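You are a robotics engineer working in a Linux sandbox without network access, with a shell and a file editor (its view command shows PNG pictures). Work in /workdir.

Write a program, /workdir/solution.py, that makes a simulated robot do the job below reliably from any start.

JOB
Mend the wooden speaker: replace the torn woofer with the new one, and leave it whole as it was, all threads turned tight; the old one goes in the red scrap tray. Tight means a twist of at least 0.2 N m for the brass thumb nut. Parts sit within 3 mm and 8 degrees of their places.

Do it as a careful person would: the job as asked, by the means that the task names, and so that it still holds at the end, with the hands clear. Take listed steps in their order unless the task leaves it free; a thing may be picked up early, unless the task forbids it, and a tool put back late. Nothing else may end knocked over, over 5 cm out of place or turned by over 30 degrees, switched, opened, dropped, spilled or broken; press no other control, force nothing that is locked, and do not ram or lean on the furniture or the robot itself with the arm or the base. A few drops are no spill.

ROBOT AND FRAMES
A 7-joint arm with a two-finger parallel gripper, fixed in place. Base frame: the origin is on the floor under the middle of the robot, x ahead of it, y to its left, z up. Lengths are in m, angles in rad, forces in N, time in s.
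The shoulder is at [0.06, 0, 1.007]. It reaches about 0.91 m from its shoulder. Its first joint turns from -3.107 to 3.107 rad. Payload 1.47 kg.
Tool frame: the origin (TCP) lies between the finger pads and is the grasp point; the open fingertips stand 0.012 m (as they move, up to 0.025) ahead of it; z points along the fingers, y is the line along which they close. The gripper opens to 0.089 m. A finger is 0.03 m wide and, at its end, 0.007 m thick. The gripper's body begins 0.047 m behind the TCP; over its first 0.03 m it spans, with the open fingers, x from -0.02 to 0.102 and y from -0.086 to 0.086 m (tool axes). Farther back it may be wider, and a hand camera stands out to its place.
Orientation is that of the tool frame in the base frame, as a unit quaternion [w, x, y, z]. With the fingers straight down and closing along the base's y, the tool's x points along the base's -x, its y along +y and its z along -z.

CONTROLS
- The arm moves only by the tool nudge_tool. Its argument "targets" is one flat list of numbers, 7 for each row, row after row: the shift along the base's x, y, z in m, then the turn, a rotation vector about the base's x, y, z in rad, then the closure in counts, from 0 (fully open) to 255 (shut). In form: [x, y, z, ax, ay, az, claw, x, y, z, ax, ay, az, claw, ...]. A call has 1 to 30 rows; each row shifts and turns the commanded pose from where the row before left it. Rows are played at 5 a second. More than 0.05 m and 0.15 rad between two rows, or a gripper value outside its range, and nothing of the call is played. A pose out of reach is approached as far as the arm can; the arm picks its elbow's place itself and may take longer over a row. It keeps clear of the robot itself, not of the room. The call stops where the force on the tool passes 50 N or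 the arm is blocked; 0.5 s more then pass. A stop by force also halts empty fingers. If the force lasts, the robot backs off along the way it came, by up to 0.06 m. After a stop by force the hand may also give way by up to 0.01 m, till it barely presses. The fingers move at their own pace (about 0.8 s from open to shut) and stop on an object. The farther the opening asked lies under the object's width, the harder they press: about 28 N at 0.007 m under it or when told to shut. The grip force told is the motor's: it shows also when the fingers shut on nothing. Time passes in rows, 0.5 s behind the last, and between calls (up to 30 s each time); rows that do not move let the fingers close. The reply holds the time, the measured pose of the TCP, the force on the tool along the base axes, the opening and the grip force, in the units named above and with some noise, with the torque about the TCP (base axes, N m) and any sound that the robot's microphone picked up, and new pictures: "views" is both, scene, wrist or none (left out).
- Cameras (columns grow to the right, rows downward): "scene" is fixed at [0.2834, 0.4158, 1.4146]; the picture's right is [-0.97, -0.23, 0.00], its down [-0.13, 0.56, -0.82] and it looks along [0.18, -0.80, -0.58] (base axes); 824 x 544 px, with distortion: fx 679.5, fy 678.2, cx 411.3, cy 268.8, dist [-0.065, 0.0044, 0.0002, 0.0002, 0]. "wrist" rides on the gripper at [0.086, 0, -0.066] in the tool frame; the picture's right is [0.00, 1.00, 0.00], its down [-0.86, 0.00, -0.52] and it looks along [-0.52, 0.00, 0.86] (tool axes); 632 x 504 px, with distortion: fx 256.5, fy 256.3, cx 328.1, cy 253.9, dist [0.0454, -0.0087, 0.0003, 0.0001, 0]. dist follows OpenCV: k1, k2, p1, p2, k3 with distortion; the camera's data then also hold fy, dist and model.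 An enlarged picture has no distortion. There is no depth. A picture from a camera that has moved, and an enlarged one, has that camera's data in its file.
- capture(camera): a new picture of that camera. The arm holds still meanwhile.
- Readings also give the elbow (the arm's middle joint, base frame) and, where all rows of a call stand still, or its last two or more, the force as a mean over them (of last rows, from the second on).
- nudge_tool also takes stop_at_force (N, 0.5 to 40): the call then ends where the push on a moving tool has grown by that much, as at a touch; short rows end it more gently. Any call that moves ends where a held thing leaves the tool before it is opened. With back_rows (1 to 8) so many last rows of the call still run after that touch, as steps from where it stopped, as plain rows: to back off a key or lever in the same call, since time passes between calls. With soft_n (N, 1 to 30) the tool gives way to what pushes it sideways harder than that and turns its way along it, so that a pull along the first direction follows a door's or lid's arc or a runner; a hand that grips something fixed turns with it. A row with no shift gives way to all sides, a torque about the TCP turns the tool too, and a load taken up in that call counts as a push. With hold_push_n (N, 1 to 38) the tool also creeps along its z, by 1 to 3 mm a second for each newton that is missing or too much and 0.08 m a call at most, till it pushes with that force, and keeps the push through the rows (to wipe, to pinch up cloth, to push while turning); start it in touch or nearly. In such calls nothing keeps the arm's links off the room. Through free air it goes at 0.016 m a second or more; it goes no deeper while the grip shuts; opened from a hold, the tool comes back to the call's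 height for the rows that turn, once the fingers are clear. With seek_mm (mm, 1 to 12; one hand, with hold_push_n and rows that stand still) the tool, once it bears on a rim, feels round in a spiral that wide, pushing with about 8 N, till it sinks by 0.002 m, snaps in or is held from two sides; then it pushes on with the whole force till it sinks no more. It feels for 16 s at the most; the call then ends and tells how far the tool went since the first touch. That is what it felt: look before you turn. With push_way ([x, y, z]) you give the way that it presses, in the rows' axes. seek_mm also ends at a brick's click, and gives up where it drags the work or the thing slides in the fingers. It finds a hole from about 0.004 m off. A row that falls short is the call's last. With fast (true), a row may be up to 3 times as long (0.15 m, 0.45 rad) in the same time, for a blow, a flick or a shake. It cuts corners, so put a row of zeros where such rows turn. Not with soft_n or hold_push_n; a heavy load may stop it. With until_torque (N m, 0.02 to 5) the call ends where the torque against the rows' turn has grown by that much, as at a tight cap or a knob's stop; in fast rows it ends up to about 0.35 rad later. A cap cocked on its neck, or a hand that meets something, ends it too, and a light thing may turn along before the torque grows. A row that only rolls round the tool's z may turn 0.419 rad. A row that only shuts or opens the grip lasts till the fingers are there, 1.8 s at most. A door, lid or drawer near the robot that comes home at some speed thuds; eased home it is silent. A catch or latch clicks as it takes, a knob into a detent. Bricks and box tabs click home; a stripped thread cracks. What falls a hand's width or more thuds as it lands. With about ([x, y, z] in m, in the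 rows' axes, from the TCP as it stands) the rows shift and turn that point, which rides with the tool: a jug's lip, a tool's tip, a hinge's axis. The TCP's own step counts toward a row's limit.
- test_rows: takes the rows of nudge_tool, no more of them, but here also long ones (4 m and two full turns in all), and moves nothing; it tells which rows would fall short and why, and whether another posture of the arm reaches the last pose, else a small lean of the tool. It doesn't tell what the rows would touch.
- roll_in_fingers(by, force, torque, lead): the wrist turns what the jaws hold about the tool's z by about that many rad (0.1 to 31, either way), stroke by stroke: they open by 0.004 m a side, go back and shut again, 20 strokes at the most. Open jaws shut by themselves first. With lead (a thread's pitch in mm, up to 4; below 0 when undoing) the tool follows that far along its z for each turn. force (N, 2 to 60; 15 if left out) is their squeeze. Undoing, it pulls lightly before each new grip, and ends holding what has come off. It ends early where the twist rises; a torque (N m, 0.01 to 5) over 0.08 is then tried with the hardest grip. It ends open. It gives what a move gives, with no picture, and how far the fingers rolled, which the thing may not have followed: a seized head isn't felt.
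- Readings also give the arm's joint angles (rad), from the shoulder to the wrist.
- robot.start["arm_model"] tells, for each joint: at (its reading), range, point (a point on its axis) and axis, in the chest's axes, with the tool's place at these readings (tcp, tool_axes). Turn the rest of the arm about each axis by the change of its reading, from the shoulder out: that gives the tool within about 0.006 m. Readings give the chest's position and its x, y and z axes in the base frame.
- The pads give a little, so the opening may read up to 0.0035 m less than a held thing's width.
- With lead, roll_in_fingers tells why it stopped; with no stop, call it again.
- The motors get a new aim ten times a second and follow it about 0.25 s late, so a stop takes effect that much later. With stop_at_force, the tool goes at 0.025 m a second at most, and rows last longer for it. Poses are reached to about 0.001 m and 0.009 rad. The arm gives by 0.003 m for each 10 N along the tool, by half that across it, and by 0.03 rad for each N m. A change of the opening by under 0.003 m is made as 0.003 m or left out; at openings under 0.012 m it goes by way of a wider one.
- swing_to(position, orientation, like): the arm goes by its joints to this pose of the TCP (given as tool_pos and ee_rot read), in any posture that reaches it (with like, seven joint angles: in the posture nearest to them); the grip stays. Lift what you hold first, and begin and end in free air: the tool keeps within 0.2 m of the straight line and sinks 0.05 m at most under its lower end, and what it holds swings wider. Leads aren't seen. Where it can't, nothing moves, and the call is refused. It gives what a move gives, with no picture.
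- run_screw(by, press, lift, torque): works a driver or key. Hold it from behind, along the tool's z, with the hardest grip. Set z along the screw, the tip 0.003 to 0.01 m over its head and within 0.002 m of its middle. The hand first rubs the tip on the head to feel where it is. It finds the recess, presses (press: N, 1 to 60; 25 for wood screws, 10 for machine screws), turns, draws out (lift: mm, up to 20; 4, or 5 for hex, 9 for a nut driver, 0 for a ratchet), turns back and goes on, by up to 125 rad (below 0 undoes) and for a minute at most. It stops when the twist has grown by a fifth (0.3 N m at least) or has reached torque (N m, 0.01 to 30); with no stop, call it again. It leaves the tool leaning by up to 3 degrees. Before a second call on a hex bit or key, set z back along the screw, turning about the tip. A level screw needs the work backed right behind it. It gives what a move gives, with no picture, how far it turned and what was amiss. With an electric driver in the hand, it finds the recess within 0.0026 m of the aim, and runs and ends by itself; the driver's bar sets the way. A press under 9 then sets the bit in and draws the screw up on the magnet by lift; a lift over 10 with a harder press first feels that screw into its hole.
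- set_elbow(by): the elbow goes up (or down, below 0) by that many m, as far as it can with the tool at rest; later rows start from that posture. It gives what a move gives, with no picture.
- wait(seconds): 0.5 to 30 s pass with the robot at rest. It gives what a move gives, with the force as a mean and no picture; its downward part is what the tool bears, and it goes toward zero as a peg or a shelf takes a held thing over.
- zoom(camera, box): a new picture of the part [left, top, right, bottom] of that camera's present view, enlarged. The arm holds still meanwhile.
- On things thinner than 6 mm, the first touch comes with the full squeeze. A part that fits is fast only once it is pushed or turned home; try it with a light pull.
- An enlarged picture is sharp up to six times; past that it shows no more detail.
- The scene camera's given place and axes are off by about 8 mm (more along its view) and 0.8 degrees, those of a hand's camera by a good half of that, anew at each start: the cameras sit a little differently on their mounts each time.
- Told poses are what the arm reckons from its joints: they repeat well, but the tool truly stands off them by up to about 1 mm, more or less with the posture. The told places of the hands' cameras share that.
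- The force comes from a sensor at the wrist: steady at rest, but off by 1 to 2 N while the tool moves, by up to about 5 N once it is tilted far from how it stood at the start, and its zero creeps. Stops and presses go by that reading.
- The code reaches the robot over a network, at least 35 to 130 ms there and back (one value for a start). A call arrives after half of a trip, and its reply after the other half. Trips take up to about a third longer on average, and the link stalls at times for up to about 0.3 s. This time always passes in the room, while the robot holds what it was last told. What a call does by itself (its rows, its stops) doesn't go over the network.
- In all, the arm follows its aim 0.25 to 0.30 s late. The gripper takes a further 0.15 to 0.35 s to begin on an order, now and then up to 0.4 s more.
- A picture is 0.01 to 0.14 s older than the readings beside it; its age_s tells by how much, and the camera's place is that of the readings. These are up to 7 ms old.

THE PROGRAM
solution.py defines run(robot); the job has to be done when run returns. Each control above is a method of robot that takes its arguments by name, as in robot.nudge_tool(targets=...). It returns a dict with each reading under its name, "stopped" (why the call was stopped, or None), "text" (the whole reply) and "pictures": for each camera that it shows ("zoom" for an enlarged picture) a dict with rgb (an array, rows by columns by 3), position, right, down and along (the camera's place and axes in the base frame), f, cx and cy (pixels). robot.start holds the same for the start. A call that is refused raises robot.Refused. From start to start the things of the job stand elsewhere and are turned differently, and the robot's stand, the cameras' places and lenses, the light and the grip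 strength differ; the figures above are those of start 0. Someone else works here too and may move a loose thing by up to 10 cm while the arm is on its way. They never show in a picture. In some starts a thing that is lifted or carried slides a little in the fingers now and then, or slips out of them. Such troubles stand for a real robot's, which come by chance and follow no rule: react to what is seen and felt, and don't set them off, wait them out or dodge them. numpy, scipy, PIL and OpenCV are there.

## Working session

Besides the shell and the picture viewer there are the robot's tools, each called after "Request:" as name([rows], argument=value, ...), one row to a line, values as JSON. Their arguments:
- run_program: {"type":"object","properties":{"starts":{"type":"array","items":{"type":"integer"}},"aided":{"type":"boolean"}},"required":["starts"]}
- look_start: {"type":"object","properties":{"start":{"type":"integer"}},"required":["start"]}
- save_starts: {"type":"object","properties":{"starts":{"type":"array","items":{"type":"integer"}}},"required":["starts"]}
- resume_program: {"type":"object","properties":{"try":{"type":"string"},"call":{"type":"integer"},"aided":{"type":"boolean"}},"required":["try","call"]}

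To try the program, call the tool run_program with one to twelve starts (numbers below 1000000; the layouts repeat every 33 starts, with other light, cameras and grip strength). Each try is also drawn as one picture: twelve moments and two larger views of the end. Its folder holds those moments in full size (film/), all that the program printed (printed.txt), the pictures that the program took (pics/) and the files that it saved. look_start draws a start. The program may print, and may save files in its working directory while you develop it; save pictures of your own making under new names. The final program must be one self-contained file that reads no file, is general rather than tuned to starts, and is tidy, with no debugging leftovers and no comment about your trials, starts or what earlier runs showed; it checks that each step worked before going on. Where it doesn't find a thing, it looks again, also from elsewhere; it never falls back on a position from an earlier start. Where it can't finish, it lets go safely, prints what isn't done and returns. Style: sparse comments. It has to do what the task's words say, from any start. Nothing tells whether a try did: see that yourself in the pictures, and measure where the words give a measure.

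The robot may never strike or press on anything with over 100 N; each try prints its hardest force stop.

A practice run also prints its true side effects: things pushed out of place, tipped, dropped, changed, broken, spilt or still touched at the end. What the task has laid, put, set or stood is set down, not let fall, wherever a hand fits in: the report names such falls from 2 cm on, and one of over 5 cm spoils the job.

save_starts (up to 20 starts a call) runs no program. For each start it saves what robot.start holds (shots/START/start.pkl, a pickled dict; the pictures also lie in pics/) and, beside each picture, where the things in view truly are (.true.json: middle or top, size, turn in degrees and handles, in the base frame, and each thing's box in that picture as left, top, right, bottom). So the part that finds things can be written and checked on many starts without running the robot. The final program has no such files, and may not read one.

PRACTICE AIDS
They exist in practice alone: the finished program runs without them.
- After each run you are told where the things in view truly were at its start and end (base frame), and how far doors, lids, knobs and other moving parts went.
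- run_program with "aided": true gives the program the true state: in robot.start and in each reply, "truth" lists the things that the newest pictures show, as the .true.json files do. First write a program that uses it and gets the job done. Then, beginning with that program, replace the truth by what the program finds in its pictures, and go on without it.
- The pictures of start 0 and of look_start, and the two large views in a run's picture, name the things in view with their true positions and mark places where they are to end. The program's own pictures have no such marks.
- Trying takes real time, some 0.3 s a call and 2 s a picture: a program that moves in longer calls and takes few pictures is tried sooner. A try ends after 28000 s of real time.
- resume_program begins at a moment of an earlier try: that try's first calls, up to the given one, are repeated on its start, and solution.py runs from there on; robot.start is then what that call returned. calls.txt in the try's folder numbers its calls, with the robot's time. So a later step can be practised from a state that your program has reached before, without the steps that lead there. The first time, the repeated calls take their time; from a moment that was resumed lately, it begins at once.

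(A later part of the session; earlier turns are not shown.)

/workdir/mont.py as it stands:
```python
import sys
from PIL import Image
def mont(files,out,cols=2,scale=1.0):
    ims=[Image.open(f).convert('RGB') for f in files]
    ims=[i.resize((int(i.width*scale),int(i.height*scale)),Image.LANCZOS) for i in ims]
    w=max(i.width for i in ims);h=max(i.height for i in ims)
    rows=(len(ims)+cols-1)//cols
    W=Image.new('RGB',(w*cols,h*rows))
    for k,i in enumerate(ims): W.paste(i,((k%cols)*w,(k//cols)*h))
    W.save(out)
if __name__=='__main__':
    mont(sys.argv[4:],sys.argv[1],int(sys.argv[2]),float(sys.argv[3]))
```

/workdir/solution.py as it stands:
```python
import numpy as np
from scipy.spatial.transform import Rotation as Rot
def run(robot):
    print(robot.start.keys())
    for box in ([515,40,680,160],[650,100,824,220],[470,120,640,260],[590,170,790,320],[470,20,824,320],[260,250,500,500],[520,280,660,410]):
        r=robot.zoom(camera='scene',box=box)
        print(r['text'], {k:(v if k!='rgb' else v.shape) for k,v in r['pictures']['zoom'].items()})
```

View /workdir/m.png

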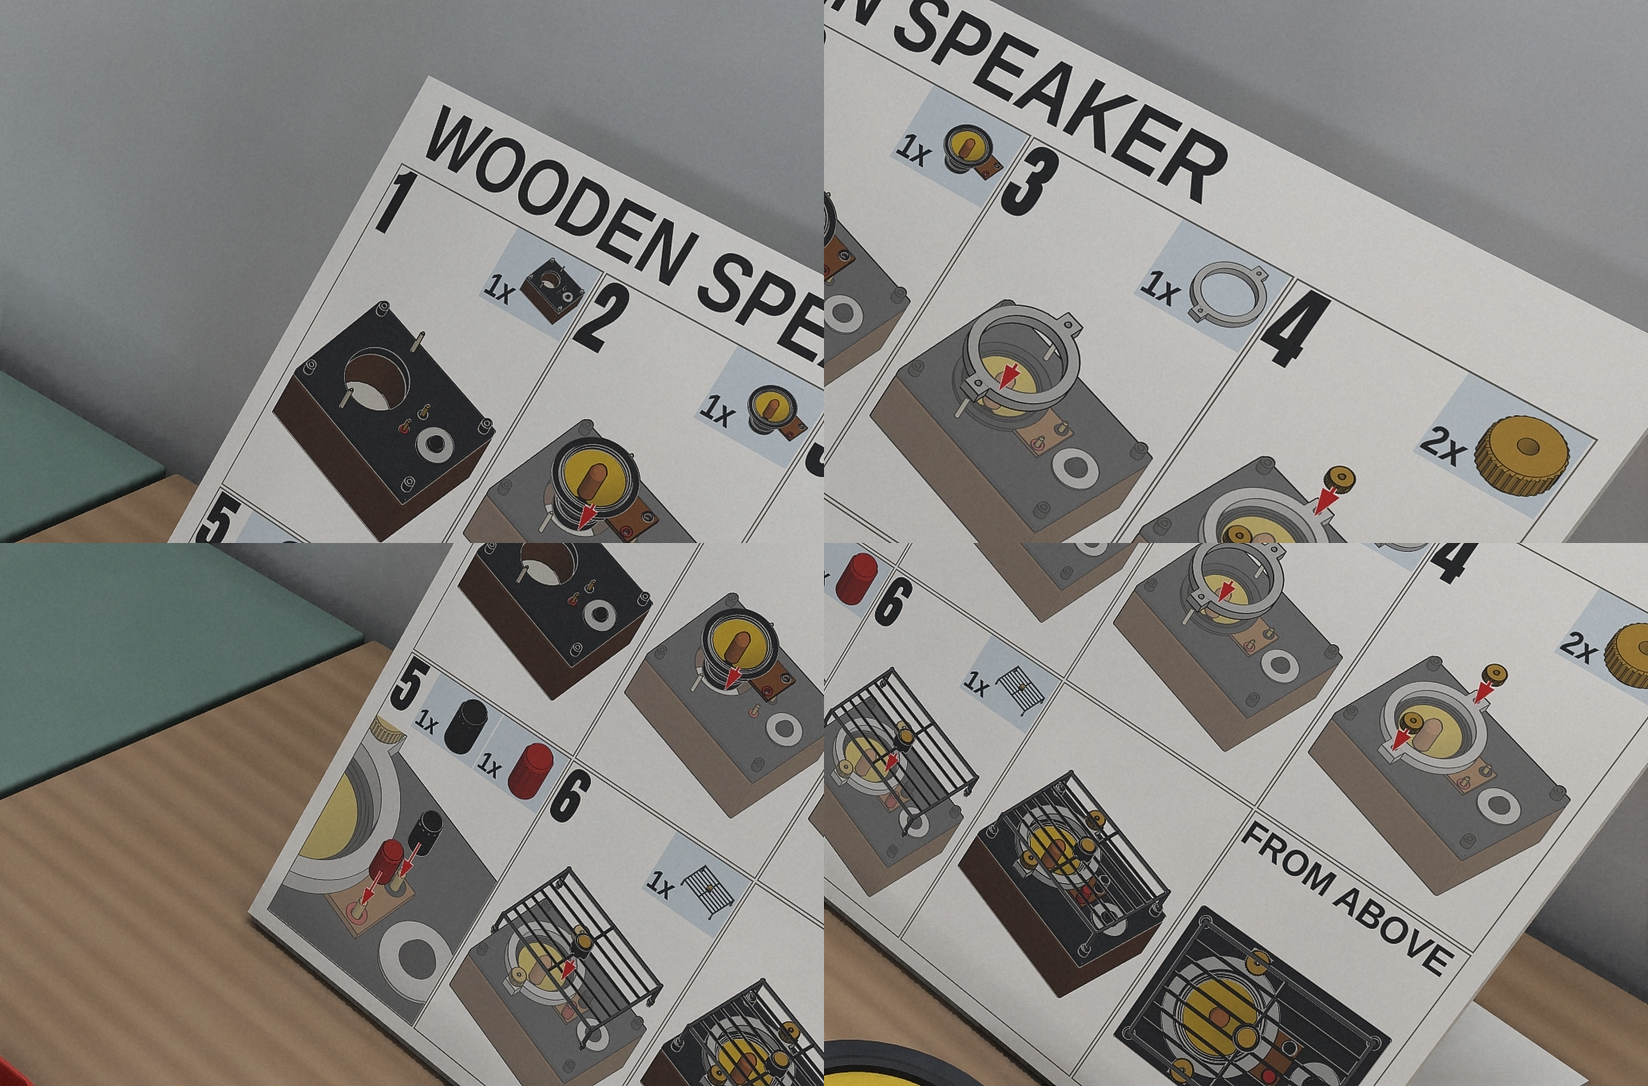

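View /workdir/m2.png

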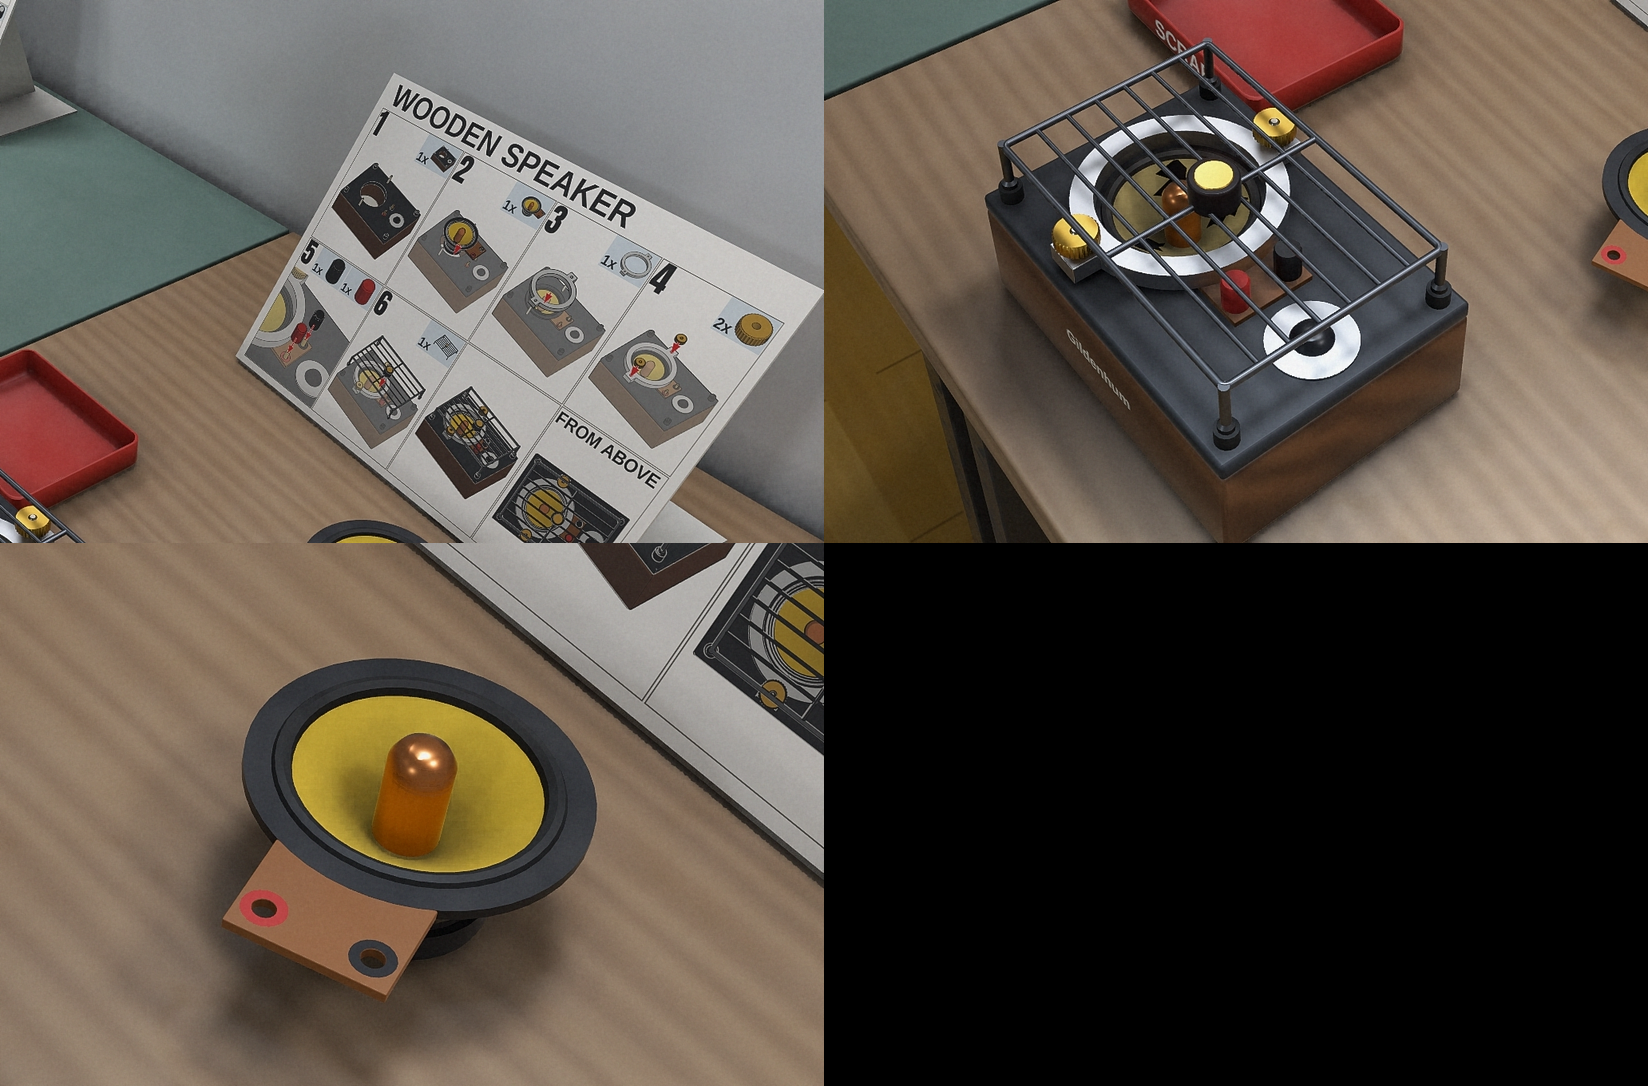

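```bash
cd /workdir; cat > lay.py <<'EOF'
import json,pickle,numpy as np
names=set()
for s in range(33):
    t=json.load(open(f'shots/{s}/pics/000_scene.true.json'))['things']+json.load(open(f'shots/{s}/pics/000_wrist.true.json'))['things']
    d=pickle.load(open(f'shots/{s}/start.pkl','rb'))
    T={x['name']:x for x in t}; names|=set(T)
    c=T['speaker cabinet'];w=T.get('woofer');tr=T.get('scrap tray') or T.get('red scrap tray')
    f=lambda p:np.hypot(p[0]-.06,p[1])
    trp=tr.get('top',tr.get('centre')) if tr else [0,0]
    print(s,'cab',c['centre'][:2],c['yaw'],'r%.2f'%f(c['centre']),'| woof',w['handles'][0][:2],w['yaw'],'r%.2f'%f(w['handles'][0]),'| tray',trp[:2],tr and tr['yaw'],'r%.2f'%f(trp),'| tool',d['tool_pos'],c['foot_top_z'], d['pictures']['scene']['rgb'].shape[:2],d['pictures']['wrist']['rgb'].shape[:2],d['pictures']['wrist']['f'],d['pictures']['scene']['f'],d['chest position'][2])
print(names)
EOF
python3 lay.py;  python3 mont.py m.png 4 0.5 $(for s in $(seq 20 32); do echo shots/$s/pics/000_scene.png; done)
```

```text
0 cab [0.344, -0.394] -88.0 r0.49 | woof [0.613, -0.418] -86.0 r0.69 | tray [0.56, -0.145] -90.0 r0.52 | tool [0.0929, -0.4875, 1.0792] [0.74, 0.853] (544, 824) (504, 632) 256.5 679.5 1.0071
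1 cab [0.594, 0.079] -43.0 r0.54 | woof [0.871, 0.194] -115.0 r0.83 | tray [0.569, 0.364] -45.0 r0.63 | tool [0.4423, 0.1357, 1.0309] [0.74, 0.853] (544, 824) (504, 632) 256.5 695.6 1.0069
2 cab [0.663, 0.144] -45.0 r0.62 | woof [0.828, 0.005] 23.0 r0.77 | tray [0, 0] None r0.06 | tool [0.4262, -0.2204, 1.0797] [0.74, 0.853] (544, 824) (504, 632) 256.5 645.9 1.0072
3 cab [0.589, 0.055] -41.0 r0.53 | woof [0.825, 0.16] 29.0 r0.78 | tray [0.64, 0.294] -45.0 r0.65 | tool [0.3868, 0.2897, 1.1113] [0.74, 0.853] (544, 824) (504, 632) 256.5 685.2 1.007
4 cab [0.442, 0.134] -45.0 r0.40 | woof [0.704, 0.057] 120.0 r0.65 | tray [0.499, 0.364] -45.0 r0.57 | tool [0.3672, -0.1595, 1.1018] [0.74, 0.853] (544, 824) (504, 632) 256.5 695.6 1.0071
5 cab [0.573, 0.089] -39.0 r0.52 | woof [0.89, 0.108] -156.0 r0.84 | tray [0.64, 0.294] -45.0 r0.65 | tool [0.4687, -0.0949, 1.1188] [0.74, 0.853] (544, 824) (504, 632) 256.5 683.0 1.007
6 cab [0.536, 0.113] -56.0 r0.49 | woof [0.792, -0.066] 107.0 r0.73 | tray [0.675, 0.274] -60.0 r0.67 | tool [0.4629, -0.0163, 1.0531] [0.74, 0.853] (544, 824) (504, 632) 256.5 672.8 1.0072
7 cab [0.606, 0.048] -44.0 r0.55 | woof [0.819, 0.177] 43.0 r0.78 | tray [0.64, 0.293] -45.0 r0.65 | tool [0.3783, 0.2345, 1.1151] [0.74, 0.853] (544, 824) (504, 632) 256.5 695.6 1.0069
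8 cab [0.674, 0.044] -42.0 r0.62 | woof [0.933, 0.078] 162.0 r0.88 | tray [0.64, 0.364] -45.0 r0.68 | tool [0.3373, 0.3658, 1.0213] [0.74, 0.853] (544, 824) (504, 632) 256.5 660.2 1.0069
9 cab [0.617, 0.042] -44.0 r0.56 | woof [0.852, 0.106] 58.0 r0.80 | tray [0.64, 0.294] -45.0 r0.65 | tool [0.2679, 0.3499, 1.0544] [0.74, 0.853] (544, 824) (504, 632) 256.5 661.6 1.007
10 cab [0.584, 0.2] -51.0 r0.56 | woof [0.808, 0.055] 173.0 r0.75 | tray [0.604, 0.47] -45.0 r0.72 | tool [0.4554, -0.1158, 1.0635] [0.74, 0.853] (544, 824) (504, 632) 256.5 695.6 1.0069
11 cab [0.607, 0.118] -50.0 r0.56 | woof [0.808, 0.289] 172.0 r0.80 | tray [0.569, 0.435] -45.0 r0.67 | tool [0.2144, 0.3105, 1.0811] [0.74, 0.853] (544, 824) (504, 632) 256.5 622.1 1.0073
12 cab [0.563, 0.103] -52.0 r0.51 | woof [0.882, -0.014] 39.0 r0.82 | tray [0.64, 0.294] -45.0 r0.65 | tool [0.4495, -0.2752, 1.0457] [0.74, 0.853] (544, 824) (504, 632) 256.5 645.0 1.0069
13 cab [0.612, 0.009] -30.0 r0.55 | woof [0.841, 0.148] -180.0 r0.79 | tray [0.534, 0.329] -45.0 r0.58 | tool [0.3974, -0.1619, 1.0539] [0.74, 0.853] (544, 824) (504, 632) 256.5 653.5 1.0068
14 cab [0.61, 0.124] -57.0 r0.56 | woof [0.814, 0.244] -16.0 r0.79 | tray [0.569, 0.435] -45.0 r0.67 | tool [0.5329, 0.032, 1.0446] [0.74, 0.853] (544, 824) (504, 632) 256.5 695.6 1.007
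15 cab [0.66, -0.021] -38.0 r0.60 | woof [0.854, 0.163] -138.0 r0.81 | tray [0.64, 0.294] -45.0 r0.65 | tool [0.2814, 0.2981, 1.0144] [0.74, 0.853] (544, 824) (504, 632) 256.5 695.6 1.0068
16 cab [0.706, -0.045] -27.0 r0.65 | woof [0.813, 0.119] 133.0 r0.76 | tray [0.64, 0.293] -45.0 r0.65 | tool [0.4418, 0.2995, 1.0403] [0.74, 0.853] (544, 824) (504, 632) 256.5 567.9 1.007
17 cab [0.46, 0.43] -5.0 r0.59 | woof [0.55, 0.625] 126.0 r0.79 | tray [0.195, 0.56] 0.0 r0.58 | tool [0.1638, 0.4677, 1.0749] [0.74, 0.853] (544, 824) (504, 632) 256.5 640.1 1.0071
18 cab [0.729, -0.025] -18.0 r0.67 | woof [0.881, 0.112] -42.0 r0.83 | tray [0.605, 0.329] -45.0 r0.64 | tool [0.4688, 0.2559, 1.1035] [0.74, 0.853] (544, 824) (504, 632) 256.5 578.7 1.007
19 cab [0.681, -0.012] -40.0 r0.62 | woof [0.857, 0.077] 77.0 r0.80 | tray [0.64, 0.294] -45.0 r0.65 | tool [0.4139, 0.2449, 1.0292] [0.74, 0.853] (544, 824) (504, 632) 256.5 689.7 1.007
20 cab [0.656, 0.002] -47.0 r0.60 | woof [0.913, 0.069] 171.0 r0.86 | tray [0.64, 0.294] -45.0 r0.65 | tool [0.4054, -0.1063, 1.0762] [0.74, 0.853] (544, 824) (504, 632) 256.5 695.6 1.0071
21 cab [0.464, -0.331] -103.0 r0.52 | woof [0.524, -0.584] -16.0 r0.75 | tray [0.56, -0.095] -90.0 r0.51 | tool [0.4471, -0.1185, 1.0839] [0.74, 0.853] (544, 824) (504, 632) 256.5 659.0 1.0071
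22 cab [0.381, 0.365] 5.0 r0.49 | woof [0.671, 0.529] -114.0 r0.81 | tray [0.195, 0.56] 0.0 r0.58 | tool [0.4452, 0.2952, 1.0387] [0.74, 0.853] (544, 824) (504, 632) 256.5 674.1 1.0069
23 cab [0.667, 0.038] -56.0 r0.61 | woof [0.909, -0.121] 101.0 r0.86 | tray [0.675, 0.329] -45.0 r0.70 | tool [0.3656, 0.3893, 1.0797] [0.74, 0.853] (544, 824) (504, 632) 256.5 645.1 1.007
24 cab [0.54, 0.088] -92.0 r0.49 | woof [0.698, -0.179] -171.0 r0.66 | tray [0.732, 0.046] 94.0 r0.67 | tool [0.3912, -0.2377, 1.1209] [0.74, 0.853] (544, 824) (504, 632) 256.5 678.0 1.0068
25 cab [0.645, 0.123] -44.0 r0.60 | woof [0.749, 0.332] -115.0 r0.76 | tray [0.569, 0.435] -45.0 r0.67 | tool [0.3552, 0.1405, 1.0571] [0.74, 0.853] (544, 824) (504, 632) 256.5 658.5 1.0071
26 cab [0.645, 0.032] -48.0 r0.59 | woof [0.846, 0.158] 133.0 r0.80 | tray [0.605, 0.329] -45.0 r0.64 | tool [0.287, 0.3441, 1.0185] [0.74, 0.853] (544, 824) (504, 632) 256.5 695.6 1.0069
27 cab [0.627, -0.067] -50.0 r0.57 | woof [0.86, 0.063] -87.0 r0.80 | tray [0.605, 0.258] -45.0 r0.60 | tool [0.3644, -0.2846, 1.1165] [0.74, 0.853] (544, 824) (504, 632) 256.5 695.6 1.0069
28 cab [0.692, -0.071] -40.0 r0.64 | woof [0.791, 0.13] -146.0 r0.74 | tray [0.569, 0.294] -45.0 r0.59 | tool [0.4183, -0.3319, 1.0236] [0.74, 0.853] (544, 824) (504, 632) 256.5 612.4 1.007
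29 cab [0.624, 0.027] -41.0 r0.56 | woof [0.846, 0.108] -120.0 r0.79 | tray [0.498, 0.364] -45.0 r0.57 | tool [0.3867, 0.0607, 1.1113] [0.74, 0.853] (544, 824) (504, 632) 256.5 680.2 1.0069
30 cab [0.227, 0.368] -6.0 r0.40 | woof [0.554, 0.412] -92.0 r0.64 | tray [0.383, 0.594] -20.0 r0.68 | tool [0.4448, 0.2953, 1.0229] [0.74, 0.853] (544, 824) (504, 632) 256.5 659.8 1.0071
31 cab [0.503, 0.412] -59.0 r0.60 | woof [0.781, 0.373] -117.0 r0.81 | tray [0.322, 0.612] -45.0 r0.67 | tool [0.4581, 0.2741, 1.0356] [0.74, 0.853] (544, 824) (504, 632) 256.5 695.6 1.0073
32 cab [0.554, 0.175] -36.0 r0.52 | woof [0.83, 0.113] -149.0 r0.78 | tray [0.569, 0.435] -45.0 r0.67 | tool [0.3829, 0.0817, 1.1139] [0.74, 0.853] (544, 824) (504, 632) 256.5 646.2 1.007
{'blue channel board', 'torn woofer', 'black terminal cap', 'woofer', 'body sleeve', 'green channel board', 'scrap tray', 'red terminal cap', 'red scrap tray', 'needle meter', 'brass thumb nut', 'yellow fader cap', 'speaker cabinet', 'wire guard', 'clamp ring'}
```

View /workdir/m.png

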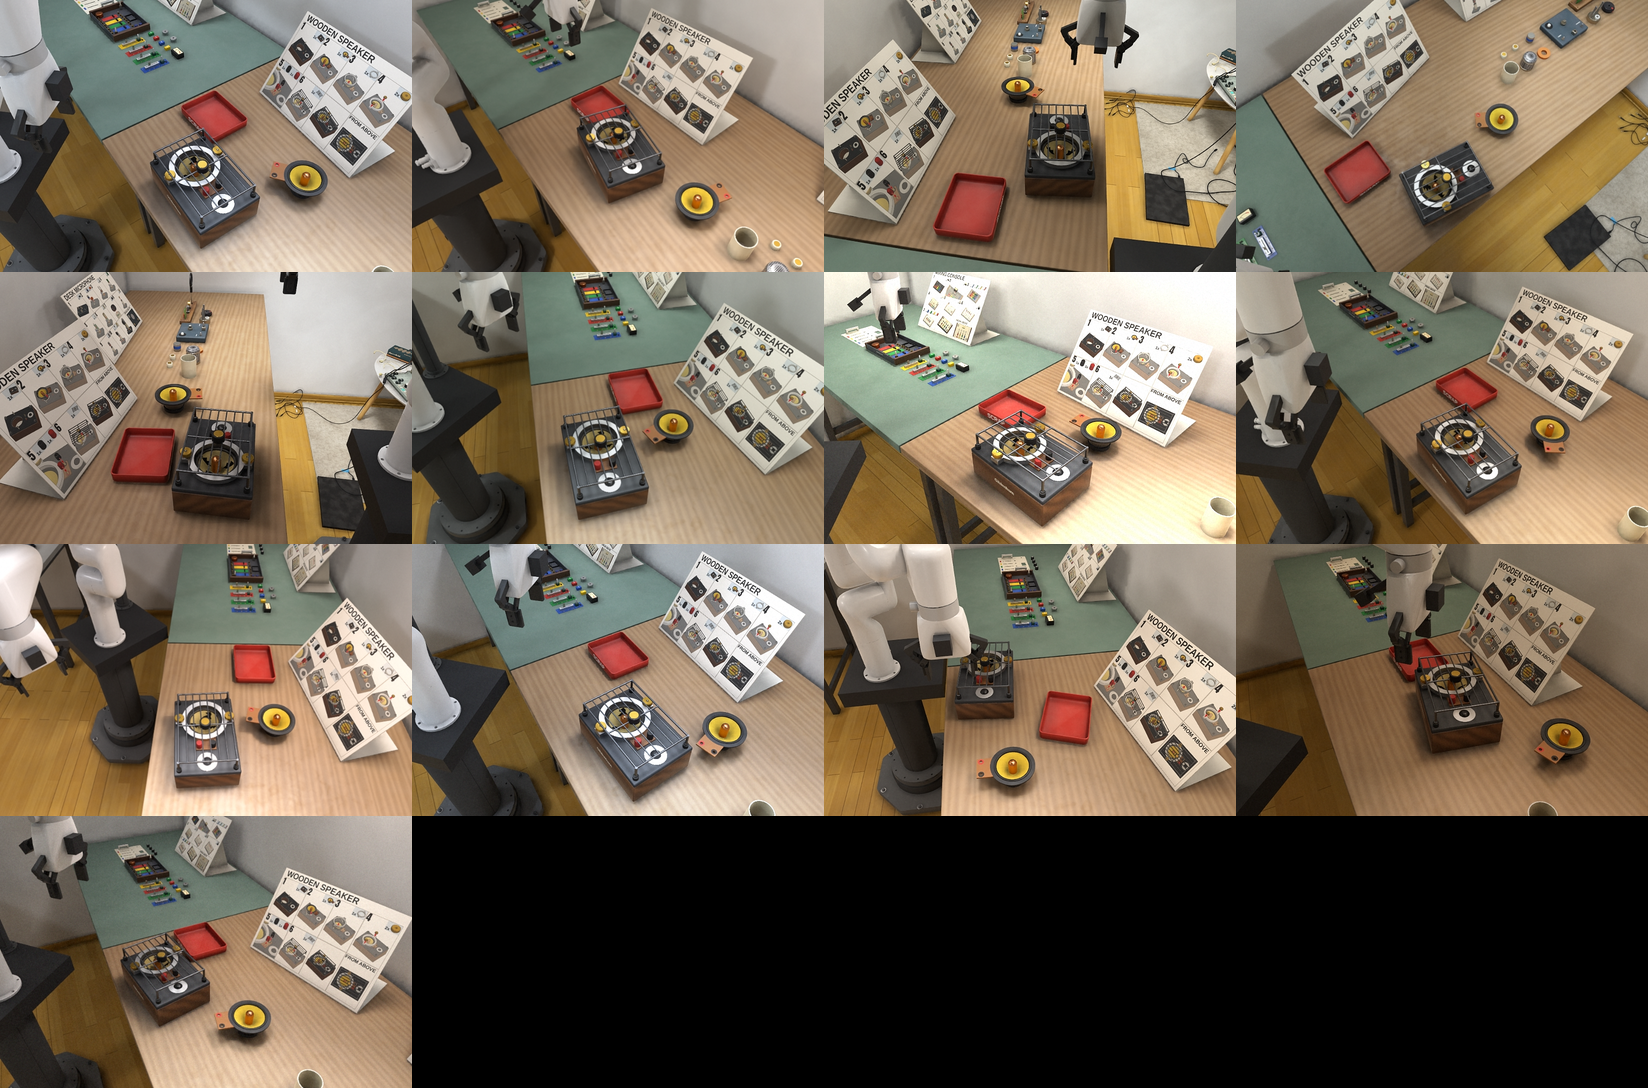

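```bash
cd /workdir
cat > base.py <<'EOF'
import numpy as np, pickle
from scipy.spatial.transform import Rotation as Rot
SH=np.array([.06,0,1.007])
def wrap(a): return (a+np.pi)%(2*np.pi)-np.pi
def q2R(q): return Rot.from_quat([q[1],q[2],q[3],q[0]]).as_matrix()
def R2q(R):
    q=Rot.from_matrix(R).as_quat(); return [float(q[3]),float(q[0]),float(q[1]),float(q[2])]
def az(p): return np.arctan2(p[1],p[0]-.06)
def down(a,lean=0.):
    c,s=np.cos(a),np.sin(a)
    R=np.array([[c,s,0],[s,-c,0],[0,0,-1.]])
    return R@Rot.from_rotvec([0,lean,0]).as_matrix()
def counts(w): return float(np.clip(255*(1-w/0.089),0,255))
class Arm:
    def __init__(s,robot):
        s.r=robot; s.claw=0; s.take(robot.start); s.log=[]
    def take(s,r):
        s.last=r
        if 'tool_pos' in r:
            s.p=np.array(r['tool_pos']); s.R=q2R(r['ee_rot']); s.q=np.array(r['joint angles'])
        return r
    def show(s,tag=''):
        r=s.last
        print(tag,'t',r['t'],'p',r['tool_pos'],'w',r['gripper_width'],'ff',r['finger_force'],'F',r['ft_force'],'T',r['torque'],'q',r['joint angles'],'stop',r['stopped'])
    def rows(s,rows,**k):
        return s.take(s.r.nudge_tool(targets=[float(v) for row in rows for v in row],**k))
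    def go(s,p,R=None,step=.045,claw=None,**k):
        if claw is not None: s.claw=claw
        R=s.R if R is None else R
        d=np.array(p)-s.p; rv=Rot.from_matrix(R@s.R.T).as_rotvec()
        n=int(max(1,np.ceil(np.linalg.norm(d)/step),np.ceil(np.linalg.norm(rv)/.14)))
        rows=[[*(d/n),*(rv/n),s.claw]]*n
        for i in range(0,n,30): r=s.rows(rows[i:i+30],**k)
        return r
    def grip(s,c):
        s.claw=c; return s.rows([[0]*6+[c]])
    def swing(s,p,R):
        a=np.arctan2(R[1,0],R[0,0])
        return s.take(s.r.swing_to(position=[float(v) for v in p],orientation=R2q(R),like=[float(az(p)),0.2,0,1.6,0,1.3,float(wrap(az(p)-a))]))
    def pic(s,box=None,cam='wrist'):
        r=s.r.capture(camera=cam) if box is None else s.r.zoom(camera=cam,box=[int(b) for b in box])
        P=dict(list(r['pictures'].values())[0]); P['tp']=s.p.copy(); P['tR']=s.R.copy(); P['truth']=r.get('truth')
        s.log.append(P); return P
    def save(s,name='log.pkl'): pickle.dump(s.log,open(name,'wb'))
def truth(r): 
    T={}
    for x in r['truth']: T.setdefault(x['name'],[]).append(x)
    return T
EOF
cat > body.py <<'EOF'
def run(robot):
    A=Arm(robot); T=truth(robot.start)
    c=np.array(T['speaker cabinet'][0]['centre']); yaw=np.radians(T['speaker cabinet'][0]['yaw'])
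    r=A.swing([c[0],c[1],1.05],down(az(c))); print(r['text'])
    r=robot.capture(camera='wrist'); print(r['text'],r.keys())
    for k in range(4):
        a=az(c)+wrap(yaw-az(c)+np.pi/2)+(k-2)*np.pi/2
        if abs(a-az(c))>2.9: a-=np.sign(a-az(c))*(abs(a-az(c))-2.9)
        A.swing([c[0],c[1],.97],down(a)); A.show('v')
        A.pic(); A.pic([170,130,490,385])
    print(A.go(A.p+[0,0,.01])['text'])
    for cl in (50,100,150,180,200,220,240,255,0):
        A.grip(cl); A.show(cl)
        if cl in (180,255): A.pic()
    A.save()
EOF
cat base.py body.py > solution.py
```

```text
(no output)
```

Request:
run_program(starts=[1], aided=true)

```text
start 1: the program ran to its end; ended at 30 s after 26 calls; force stops 0; side effects: none; picture: runs/004_start1/film.png
truly, at the start (base frame, m): speaker cabinet middle [0.594, 0.079, 0.796], turned -43.0 degrees; woofer middle [0.864, 0.179, 0.774], turned -115.0 degrees; clamp ring middle [0.568, 0.104, 0.832], turned -43.0 degrees; brass thumb nut middle [0.521, 0.053, 0.845], turned -43.0 degrees; brass thumb nut middle [0.615, 0.154, 0.845], turned -43.0 degrees; red terminal cap middle [0.613, 0.037, 0.836], turned -43.0 degrees; black terminal cap middle [0.637, 0.064, 0.836], turned -43.0 degrees; wire guard middle [0.594, 0.079, 0.852], turned -43.0 degrees; torn woofer middle [0.58, 0.092, 0.806], turned -43.0 degrees; scrap tray top [0.569, 0.364, 0.744], turned -45.0 degrees; red scrap tray middle [0.569, 0.364, 0.755], turned -45.0 degrees
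truly, at the end (base frame, m): speaker cabinet middle [0.594, 0.079, 0.796], turned -43.0 degrees; woofer middle [0.864, 0.179, 0.774], turned -115.0 degrees; clamp ring middle [0.568, 0.104, 0.832], turned -43.0 degrees; brass thumb nut middle [0.521, 0.053, 0.845], turned -43.0 degrees; brass thumb nut middle [0.615, 0.154, 0.845], turned -43.0 degrees; red terminal cap middle [0.613, 0.037, 0.836], turned -43.0 degrees; black terminal cap middle [0.637, 0.064, 0.836], turned -43.0 degrees; wire guard middle [0.594, 0.079, 0.852], turned -43.0 degrees; torn woofer middle [0.58, 0.092, 0.806], turned -43.0 degrees; scrap tray top [0.569, 0.364, 0.744], turned -45.0 degrees; red scrap tray middle [0.569, 0.364, 0.755], turned -45.0 degrees
n', 'truth', 'pictures'])
v t 7.3 p [0.5943, 0.0794, 0.97] w 0.0889 ff 0.1 F [0.0, -0.2, 0.2] T [0.04, 0.01, 0.0] q [0.258, 0.236, -0.126, 1.74, 0.035, 1.168, 2.443] stop None
v t 10.3 p [0.5944, 0.0789, 0.9703] w 0.0889 ff 0.0 F [0.1, -0.1, 0.1] T [0.02, 0.03, 0.0] q [0.131, 0.236, 0.019, 1.737, -0.007, 1.173, 0.902] stop None
v t 13.2 p [0.5944, 0.079, 0.9702] w 0.0889 ff 0.0 F [0.2, 0.0, 0.1] T [0.0, 0.03, 0.0] q [0.065, 0.232, 0.093, 1.742, -0.024, 1.166, -0.661] stop None
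v t 16.1 p [0.5943, 0.079, 0.9702] w 0.0889 ff 0.0 F [0.0, -0.1, 0.1] T [0.02, 0.01, -0.01] q [-0.009, 0.232, 0.171, 1.745, -0.042, 1.162, -2.218] stop None
t: 17.3
tool_pos: [0.5939, 0.079, 0.9799]
ee_rot: [0.002, 0.366, 0.931, 0.002]
ft_force: [0.0, 0.0, 0.0]
torque: [0.02, 0.01, -0.01]
gripper_width: 0.0889
finger_force: 0.1
joint angles: [-0.009, 0.225, 0.173, 1.728, -0.04, 1.187, -2.218]
elbow: [0.1759, 0.008, 1.2809]
joints allow a turn about the tool's z of: [5.411, -0.873]
chest position: [0.0001, -0.0001, 1.0069]
chest axes: [[1.0, 0.0, 0.0], [0.0, 1.0, 0.0], [0.0, 0.0, 1.0]]
50 t 18.6 p [0.5939, 0.0789, 0.9798] w 0.0718 ff 0.0 F [0.0, -0.1, -0.1] T [0.03, -0.01, -0.01] q [-0.009, 0.225, 0.173, 1.728, -0.04, 1.189, -2.218] stop None
100 t 20.5 p [0.5939, 0.0789, 0.9799] w 0.054 ff 0.1 F [0.0, 0.0, -0.1] T [0.02, 0.0, -0.01] q [-0.009, 0.225, 0.173, 1.728, -0.04, 1.189, -2.218] stop None
150 t 21.8 p [0.5939, 0.0789, 0.9799] w 0.0369 ff 0.1 F [0.1, -0.1, -0.1] T [0.03, 0.02, -0.01] q [-0.009, 0.225, 0.173, 1.728, -0.04, 1.189, -2.218] stop None
180 t 23.1 p [0.5939, 0.0789, 0.9799] w 0.0258 ff 0.0 F [0.0, -0.1, 0.0] T [0.03, 0.01, -0.01] q [-0.009, 0.225, 0.173, 1.728, -0.04, 1.189, -2.218] stop None
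200 t 24.5 p [0.5939, 0.0789, 0.9798] w 0.0186 ff 0.1 F [0.1, -0.1, -0.2] T [0.03, 0.01, -0.01] q [-0.009, 0.225, 0.173, 1.728, -0.04, 1.189, -2.218] stop None
220 t 25.8 p [0.5939, 0.0789, 0.9799] w 0.0122 ff 0.0 F [0.1, 0.0, 0.0] T [0.02, 0.01, -0.01] q [-0.009, 0.225, 0.173, 1.728, -0.04, 1.189, -2.218] stop None
240 t 27.1 p [0.5939, 0.0789, 0.9798] w 0.0061 ff 0.1 F [0.1, 0.0, 0.0] T [0.01, 0.01, -0.01] q [-0.009, 0.225, 0.173, 1.728, -0.04, 1.189, -2.218] stop None
255 t 28.4 p [0.5939, 0.079, 0.9798] w 0.0 ff 22.6 F [0.0, -0.1, 0.0] T [0.02, 0.01, -0.01] q [-0.009, 0.225, 0.173, 1.728, -0.04, 1.189, -2.218] stop None
0 t 30.4 p [0.5939, 0.079, 0.9798] w 0.0885 ff 0.0 F [-0.1, -0.1, 0.0] T [0.03, -0.01, -0.01] q [-0.009, 0.225, 0.173, 1.728, -0.04, 1.189, -2.218] stop None
```

```bash
cd /workdir; ls runs/004_start1 runs/004_start1/pics; head -c 2500 runs/004_start1/printed.txt; cat runs/004_start1/calls.txt | head -12; cd runs/004_start1/pics;  python3 /workdir/mont.py /workdir/m.png 3 1 $(ls *zoom.png) $(ls *wrist.png | tail -2)
```

```text
runs/004_start1:
calls.txt
film
film.png
log.pkl
pics
printed.txt
solution.py

runs/004_start1/pics:
000_scene.json
000_scene.png
000_wrist.json
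000_wrist.png
002_wrist.json
002_wrist.png
005_wrist.json
005_wrist.png
006_zoom.json
006_zoom.png
008_wrist.json
008_wrist.png
009_zoom.json
009_zoom.png
012_wrist.json
012_wrist.png
013_zoom.json
013_zoom.png
015_wrist.json
015_wrist.png
016_zoom.json
016_zoom.png
023_wrist.json
023_wrist.png
029_wrist.json
029_wrist.png
t: 3.6
tool_pos: [0.5938, 0.0792, 1.0499]
ee_rot: [0.002, 0.997, 0.072, 0.001]
ft_force: [0.0, -0.2, 0.0]
torque: [0.03, 0.02, 0.0]
gripper_width: 0.0889
finger_force: 0.2
joint angles: [0.152, 0.209, -0.002, 1.545, -0.003, 1.386, 0.005]
elbow: [0.1709, 0.0167, 1.283]
chest position: [0.0001, -0.0001, 1.0069]
chest axes: [[1.0, 0.0, 0.0], [0.0, 1.0, 0.0], [0.0, 0.0, 1.0]]
taken dict_keys(['stopped', 'text', 'taken', 'truth', 'pictures'])
v t 7.3 p [0.5943, 0.0794, 0.97] w 0.0889 ff 0.1 F [0.0, -0.2, 0.2] T [0.04, 0.01, 0.0] q [0.258, 0.236, -0.126, 1.74, 0.035, 1.168, 2.443] stop None
v t 10.3 p [0.5944, 0.0789, 0.9703] w 0.0889 ff 0.0 F [0.1, -0.1, 0.1] T [0.02, 0.03, 0.0] q [0.131, 0.236, 0.019, 1.737, -0.007, 1.173, 0.902] stop None
v t 13.2 p [0.5944, 0.079, 0.9702] w 0.0889 ff 0.0 F [0.2, 0.0, 0.1] T [0.0, 0.03, 0.0] q [0.065, 0.232, 0.093, 1.742, -0.024, 1.166, -0.661] stop None
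v t 16.1 p [0.5943, 0.079, 0.9702] w 0.0889 ff 0.0 F [0.0, -0.1, 0.1] T [0.02, 0.01, -0.01] q [-0.009, 0.232, 0.171, 1.745, -0.042, 1.162, -2.218] stop None
t: 17.3
tool_pos: [0.5939, 0.079, 0.9799]
ee_rot: [0.002, 0.366, 0.931, 0.002]
ft_force: [0.0, 0.0, 0.0]
torque: [0.02, 0.01, -0.01]
gripper_width: 0.0889
finger_force: 0.1
joint angles: [-0.009, 0.225, 0.173, 1.728, -0.04, 1.187, -2.218]
elbow: [0.1759, 0.008, 1.2809]
joints allow a turn about the tool's z of: [5.411, -0.873]
chest position: [0.0001, -0.0001, 1.0069]
chest axes: [[1.0, 0.0, 0.0], [0.0, 1.0, 0.0], [0.0, 0.0, 1.0]]
50 t 18.6 p [0.5939, 0.0789, 0.9798] w 0.0718 ff 0.0 F [0.0, -0.1, -0.1] T [0.03, -0.01, -0.01] q [-0.009, 0.225, 0.173, 1.728, -0.04, 1.189, -2.218] stop None
100 t 20.5 p [0.5939, 0.0789, 0.9799] w 0.054 ff 0.1 F [0.0, 0.0, -0.1] T [0.02, 0.0, -0.01] q [-0.009, 0.225, 0.173, 1.728, -0.04, 1.189, -2.218] stop None
150 t 21.8 p [0.5939, 0.0789, 0.9799] w 0.0369 ff 0.1 F [0.1, -0.1, -0.1] T [0.03, 0.02, -0.01] q [-0.009, 0.225, 0.173, 1.728, -0.04, 1.189, -2.218] stop None
180 t 23.1 p [0.5939, 0.0789, 0.9799] w 0.0258 ff 0.0 F [0.0, -0.1, 0.0] T [0.03, 0.01, -0.01] q [-0.009, 0.225, 0.173, 1.728, -0.04, 1.189, -2.218] stop None
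200 t 24.5 p [0.5939, 0.0789, 0.9798] w 0.0186 ff 0.1 F [0.1, -0.1, -0.2] T [0.03, 0.01, -0.01] q [-0.009, 0.225, 0.173, 1.728, -0.04, 1.189, -2.218] stop None
220 t 25.8 p [0.5939, 0.0789, 0.9799] w 0.0122 ff 0.0 F [0.1, 0.0, 0.0] T [0.02, 0.01, -0.01] q [-0.009, 0.225, 0.173, 1.728, -0.04, 1.189, -2.218] stop None
240 t 27.1 p [0.5939, 0.0789, 0.9798] w 0.0061 ff 0.1 F 1 3.6 s swing_to
2 3.7 s capture
3 7.3 s swing_to
4 7.5 s capture
5 7.6 s zoom
6 10.3 s swing_to
7 10.4 s capture
8 10.5 s zoom
9 13.2 s swing_to
10 13.3 s capture
11 13.5 s zoom
12 16.1 s swing_to
```

View /workdir/m.png

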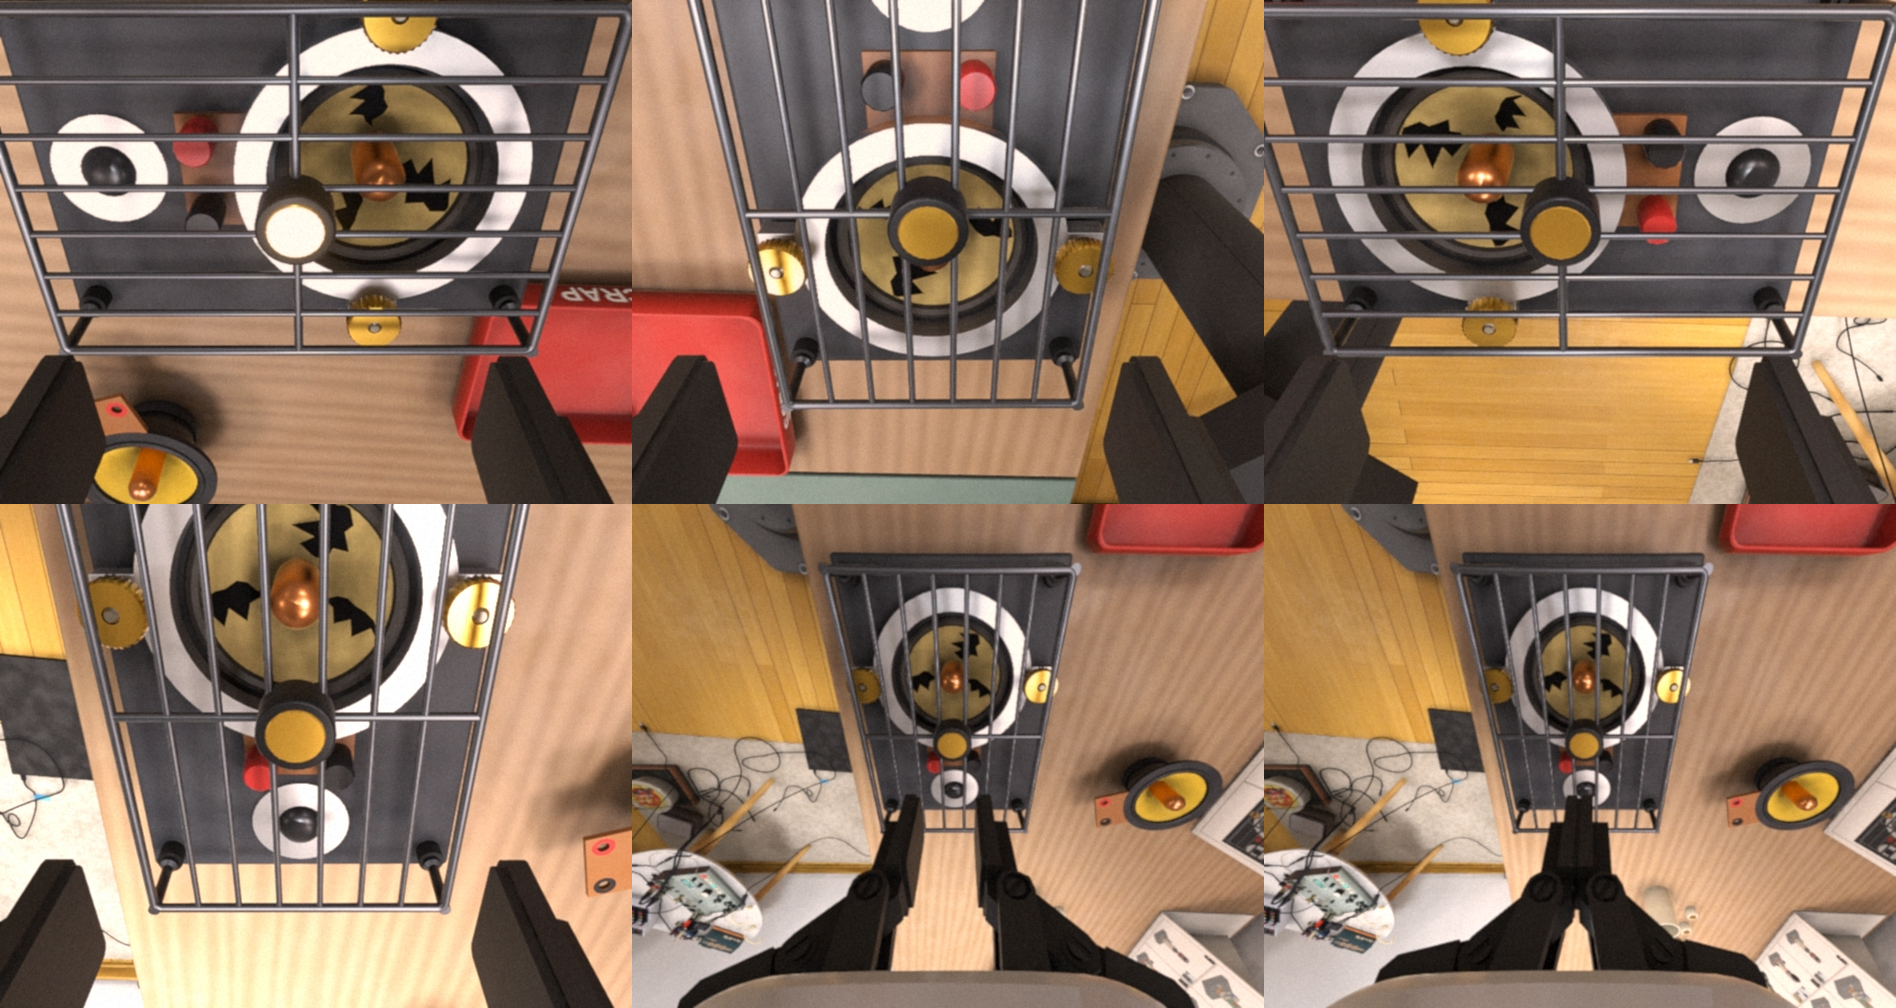

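```bash
cd /workdir; cat > vis.py <<'EOF'
import numpy as np, cv2
def proj(P,X):
    X=np.asarray(X,float); d=X-P['position']
    z=d@P['along']; x=d@P['right']/z; y=d@P['down']/z
    if 'dist' in P:
        k1,k2,p1,p2,k3=P['dist']; r2=x*x+y*y; g=1+r2*(k1+r2*(k2+r2*k3))
        x,y=x*g+2*p1*x*y+p2*(r2+2*x*x), y*g+p1*(r2+2*y*y)+2*p2*x*y
        z=np.where(r2>3,-1,z)
    u=np.stack([P['f']*x+P['cx'],P.get('fy',P['f'])*y+P['cy']],-1)
    u[z<=0]=-1e4
    return u
def ortho(P,z,x0,x1,y0,y1,res):
    xs=np.arange(x1,x0,-res); ys=np.arange(y1,y0,-res)
    X,Y=np.meshgrid(xs,ys,indexing='ij')
    u=proj(P,np.stack([X,Y,np.full_like(X,z)],-1)).astype(np.float32)
    return cv2.remap(P['rgb'],u[...,0],u[...,1],cv2.INTER_LINEAR)
EOF
python3 - <<'EOF'
import pickle,cv2,numpy as np,json
from vis import *
ims=[]
for s in [0,1,2,4,6,8,16,17,18,21,22,23,24,28,30,31]:
    d=pickle.load(open(f'shots/{s}/start.pkl','rb'))
    res=.004
    a=ortho(d['pictures']['scene'],.74,-.2,1.2,-.9,.9,res); b=ortho(d['pictures']['wrist'],.74,-.2,1.2,-.9,.9,res)
    m=a.sum(-1)==0; a[m]=b[m]
    for r in (.3,.70): cv2.circle(a,(int(.9/res),int((1.2-.06)/res)),int(r/res),(0,255,255),1)
    cv2.putText(a,str(s),(5,20),0,.7,(255,255,0),2)
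    ims.append(a)
W=np.vstack([np.hstack(ims[i:i+4]) for i in range(0,16,4)])
cv2.imwrite('m.png',W[...,::-1])
EOF
```

```text
(no output)
```

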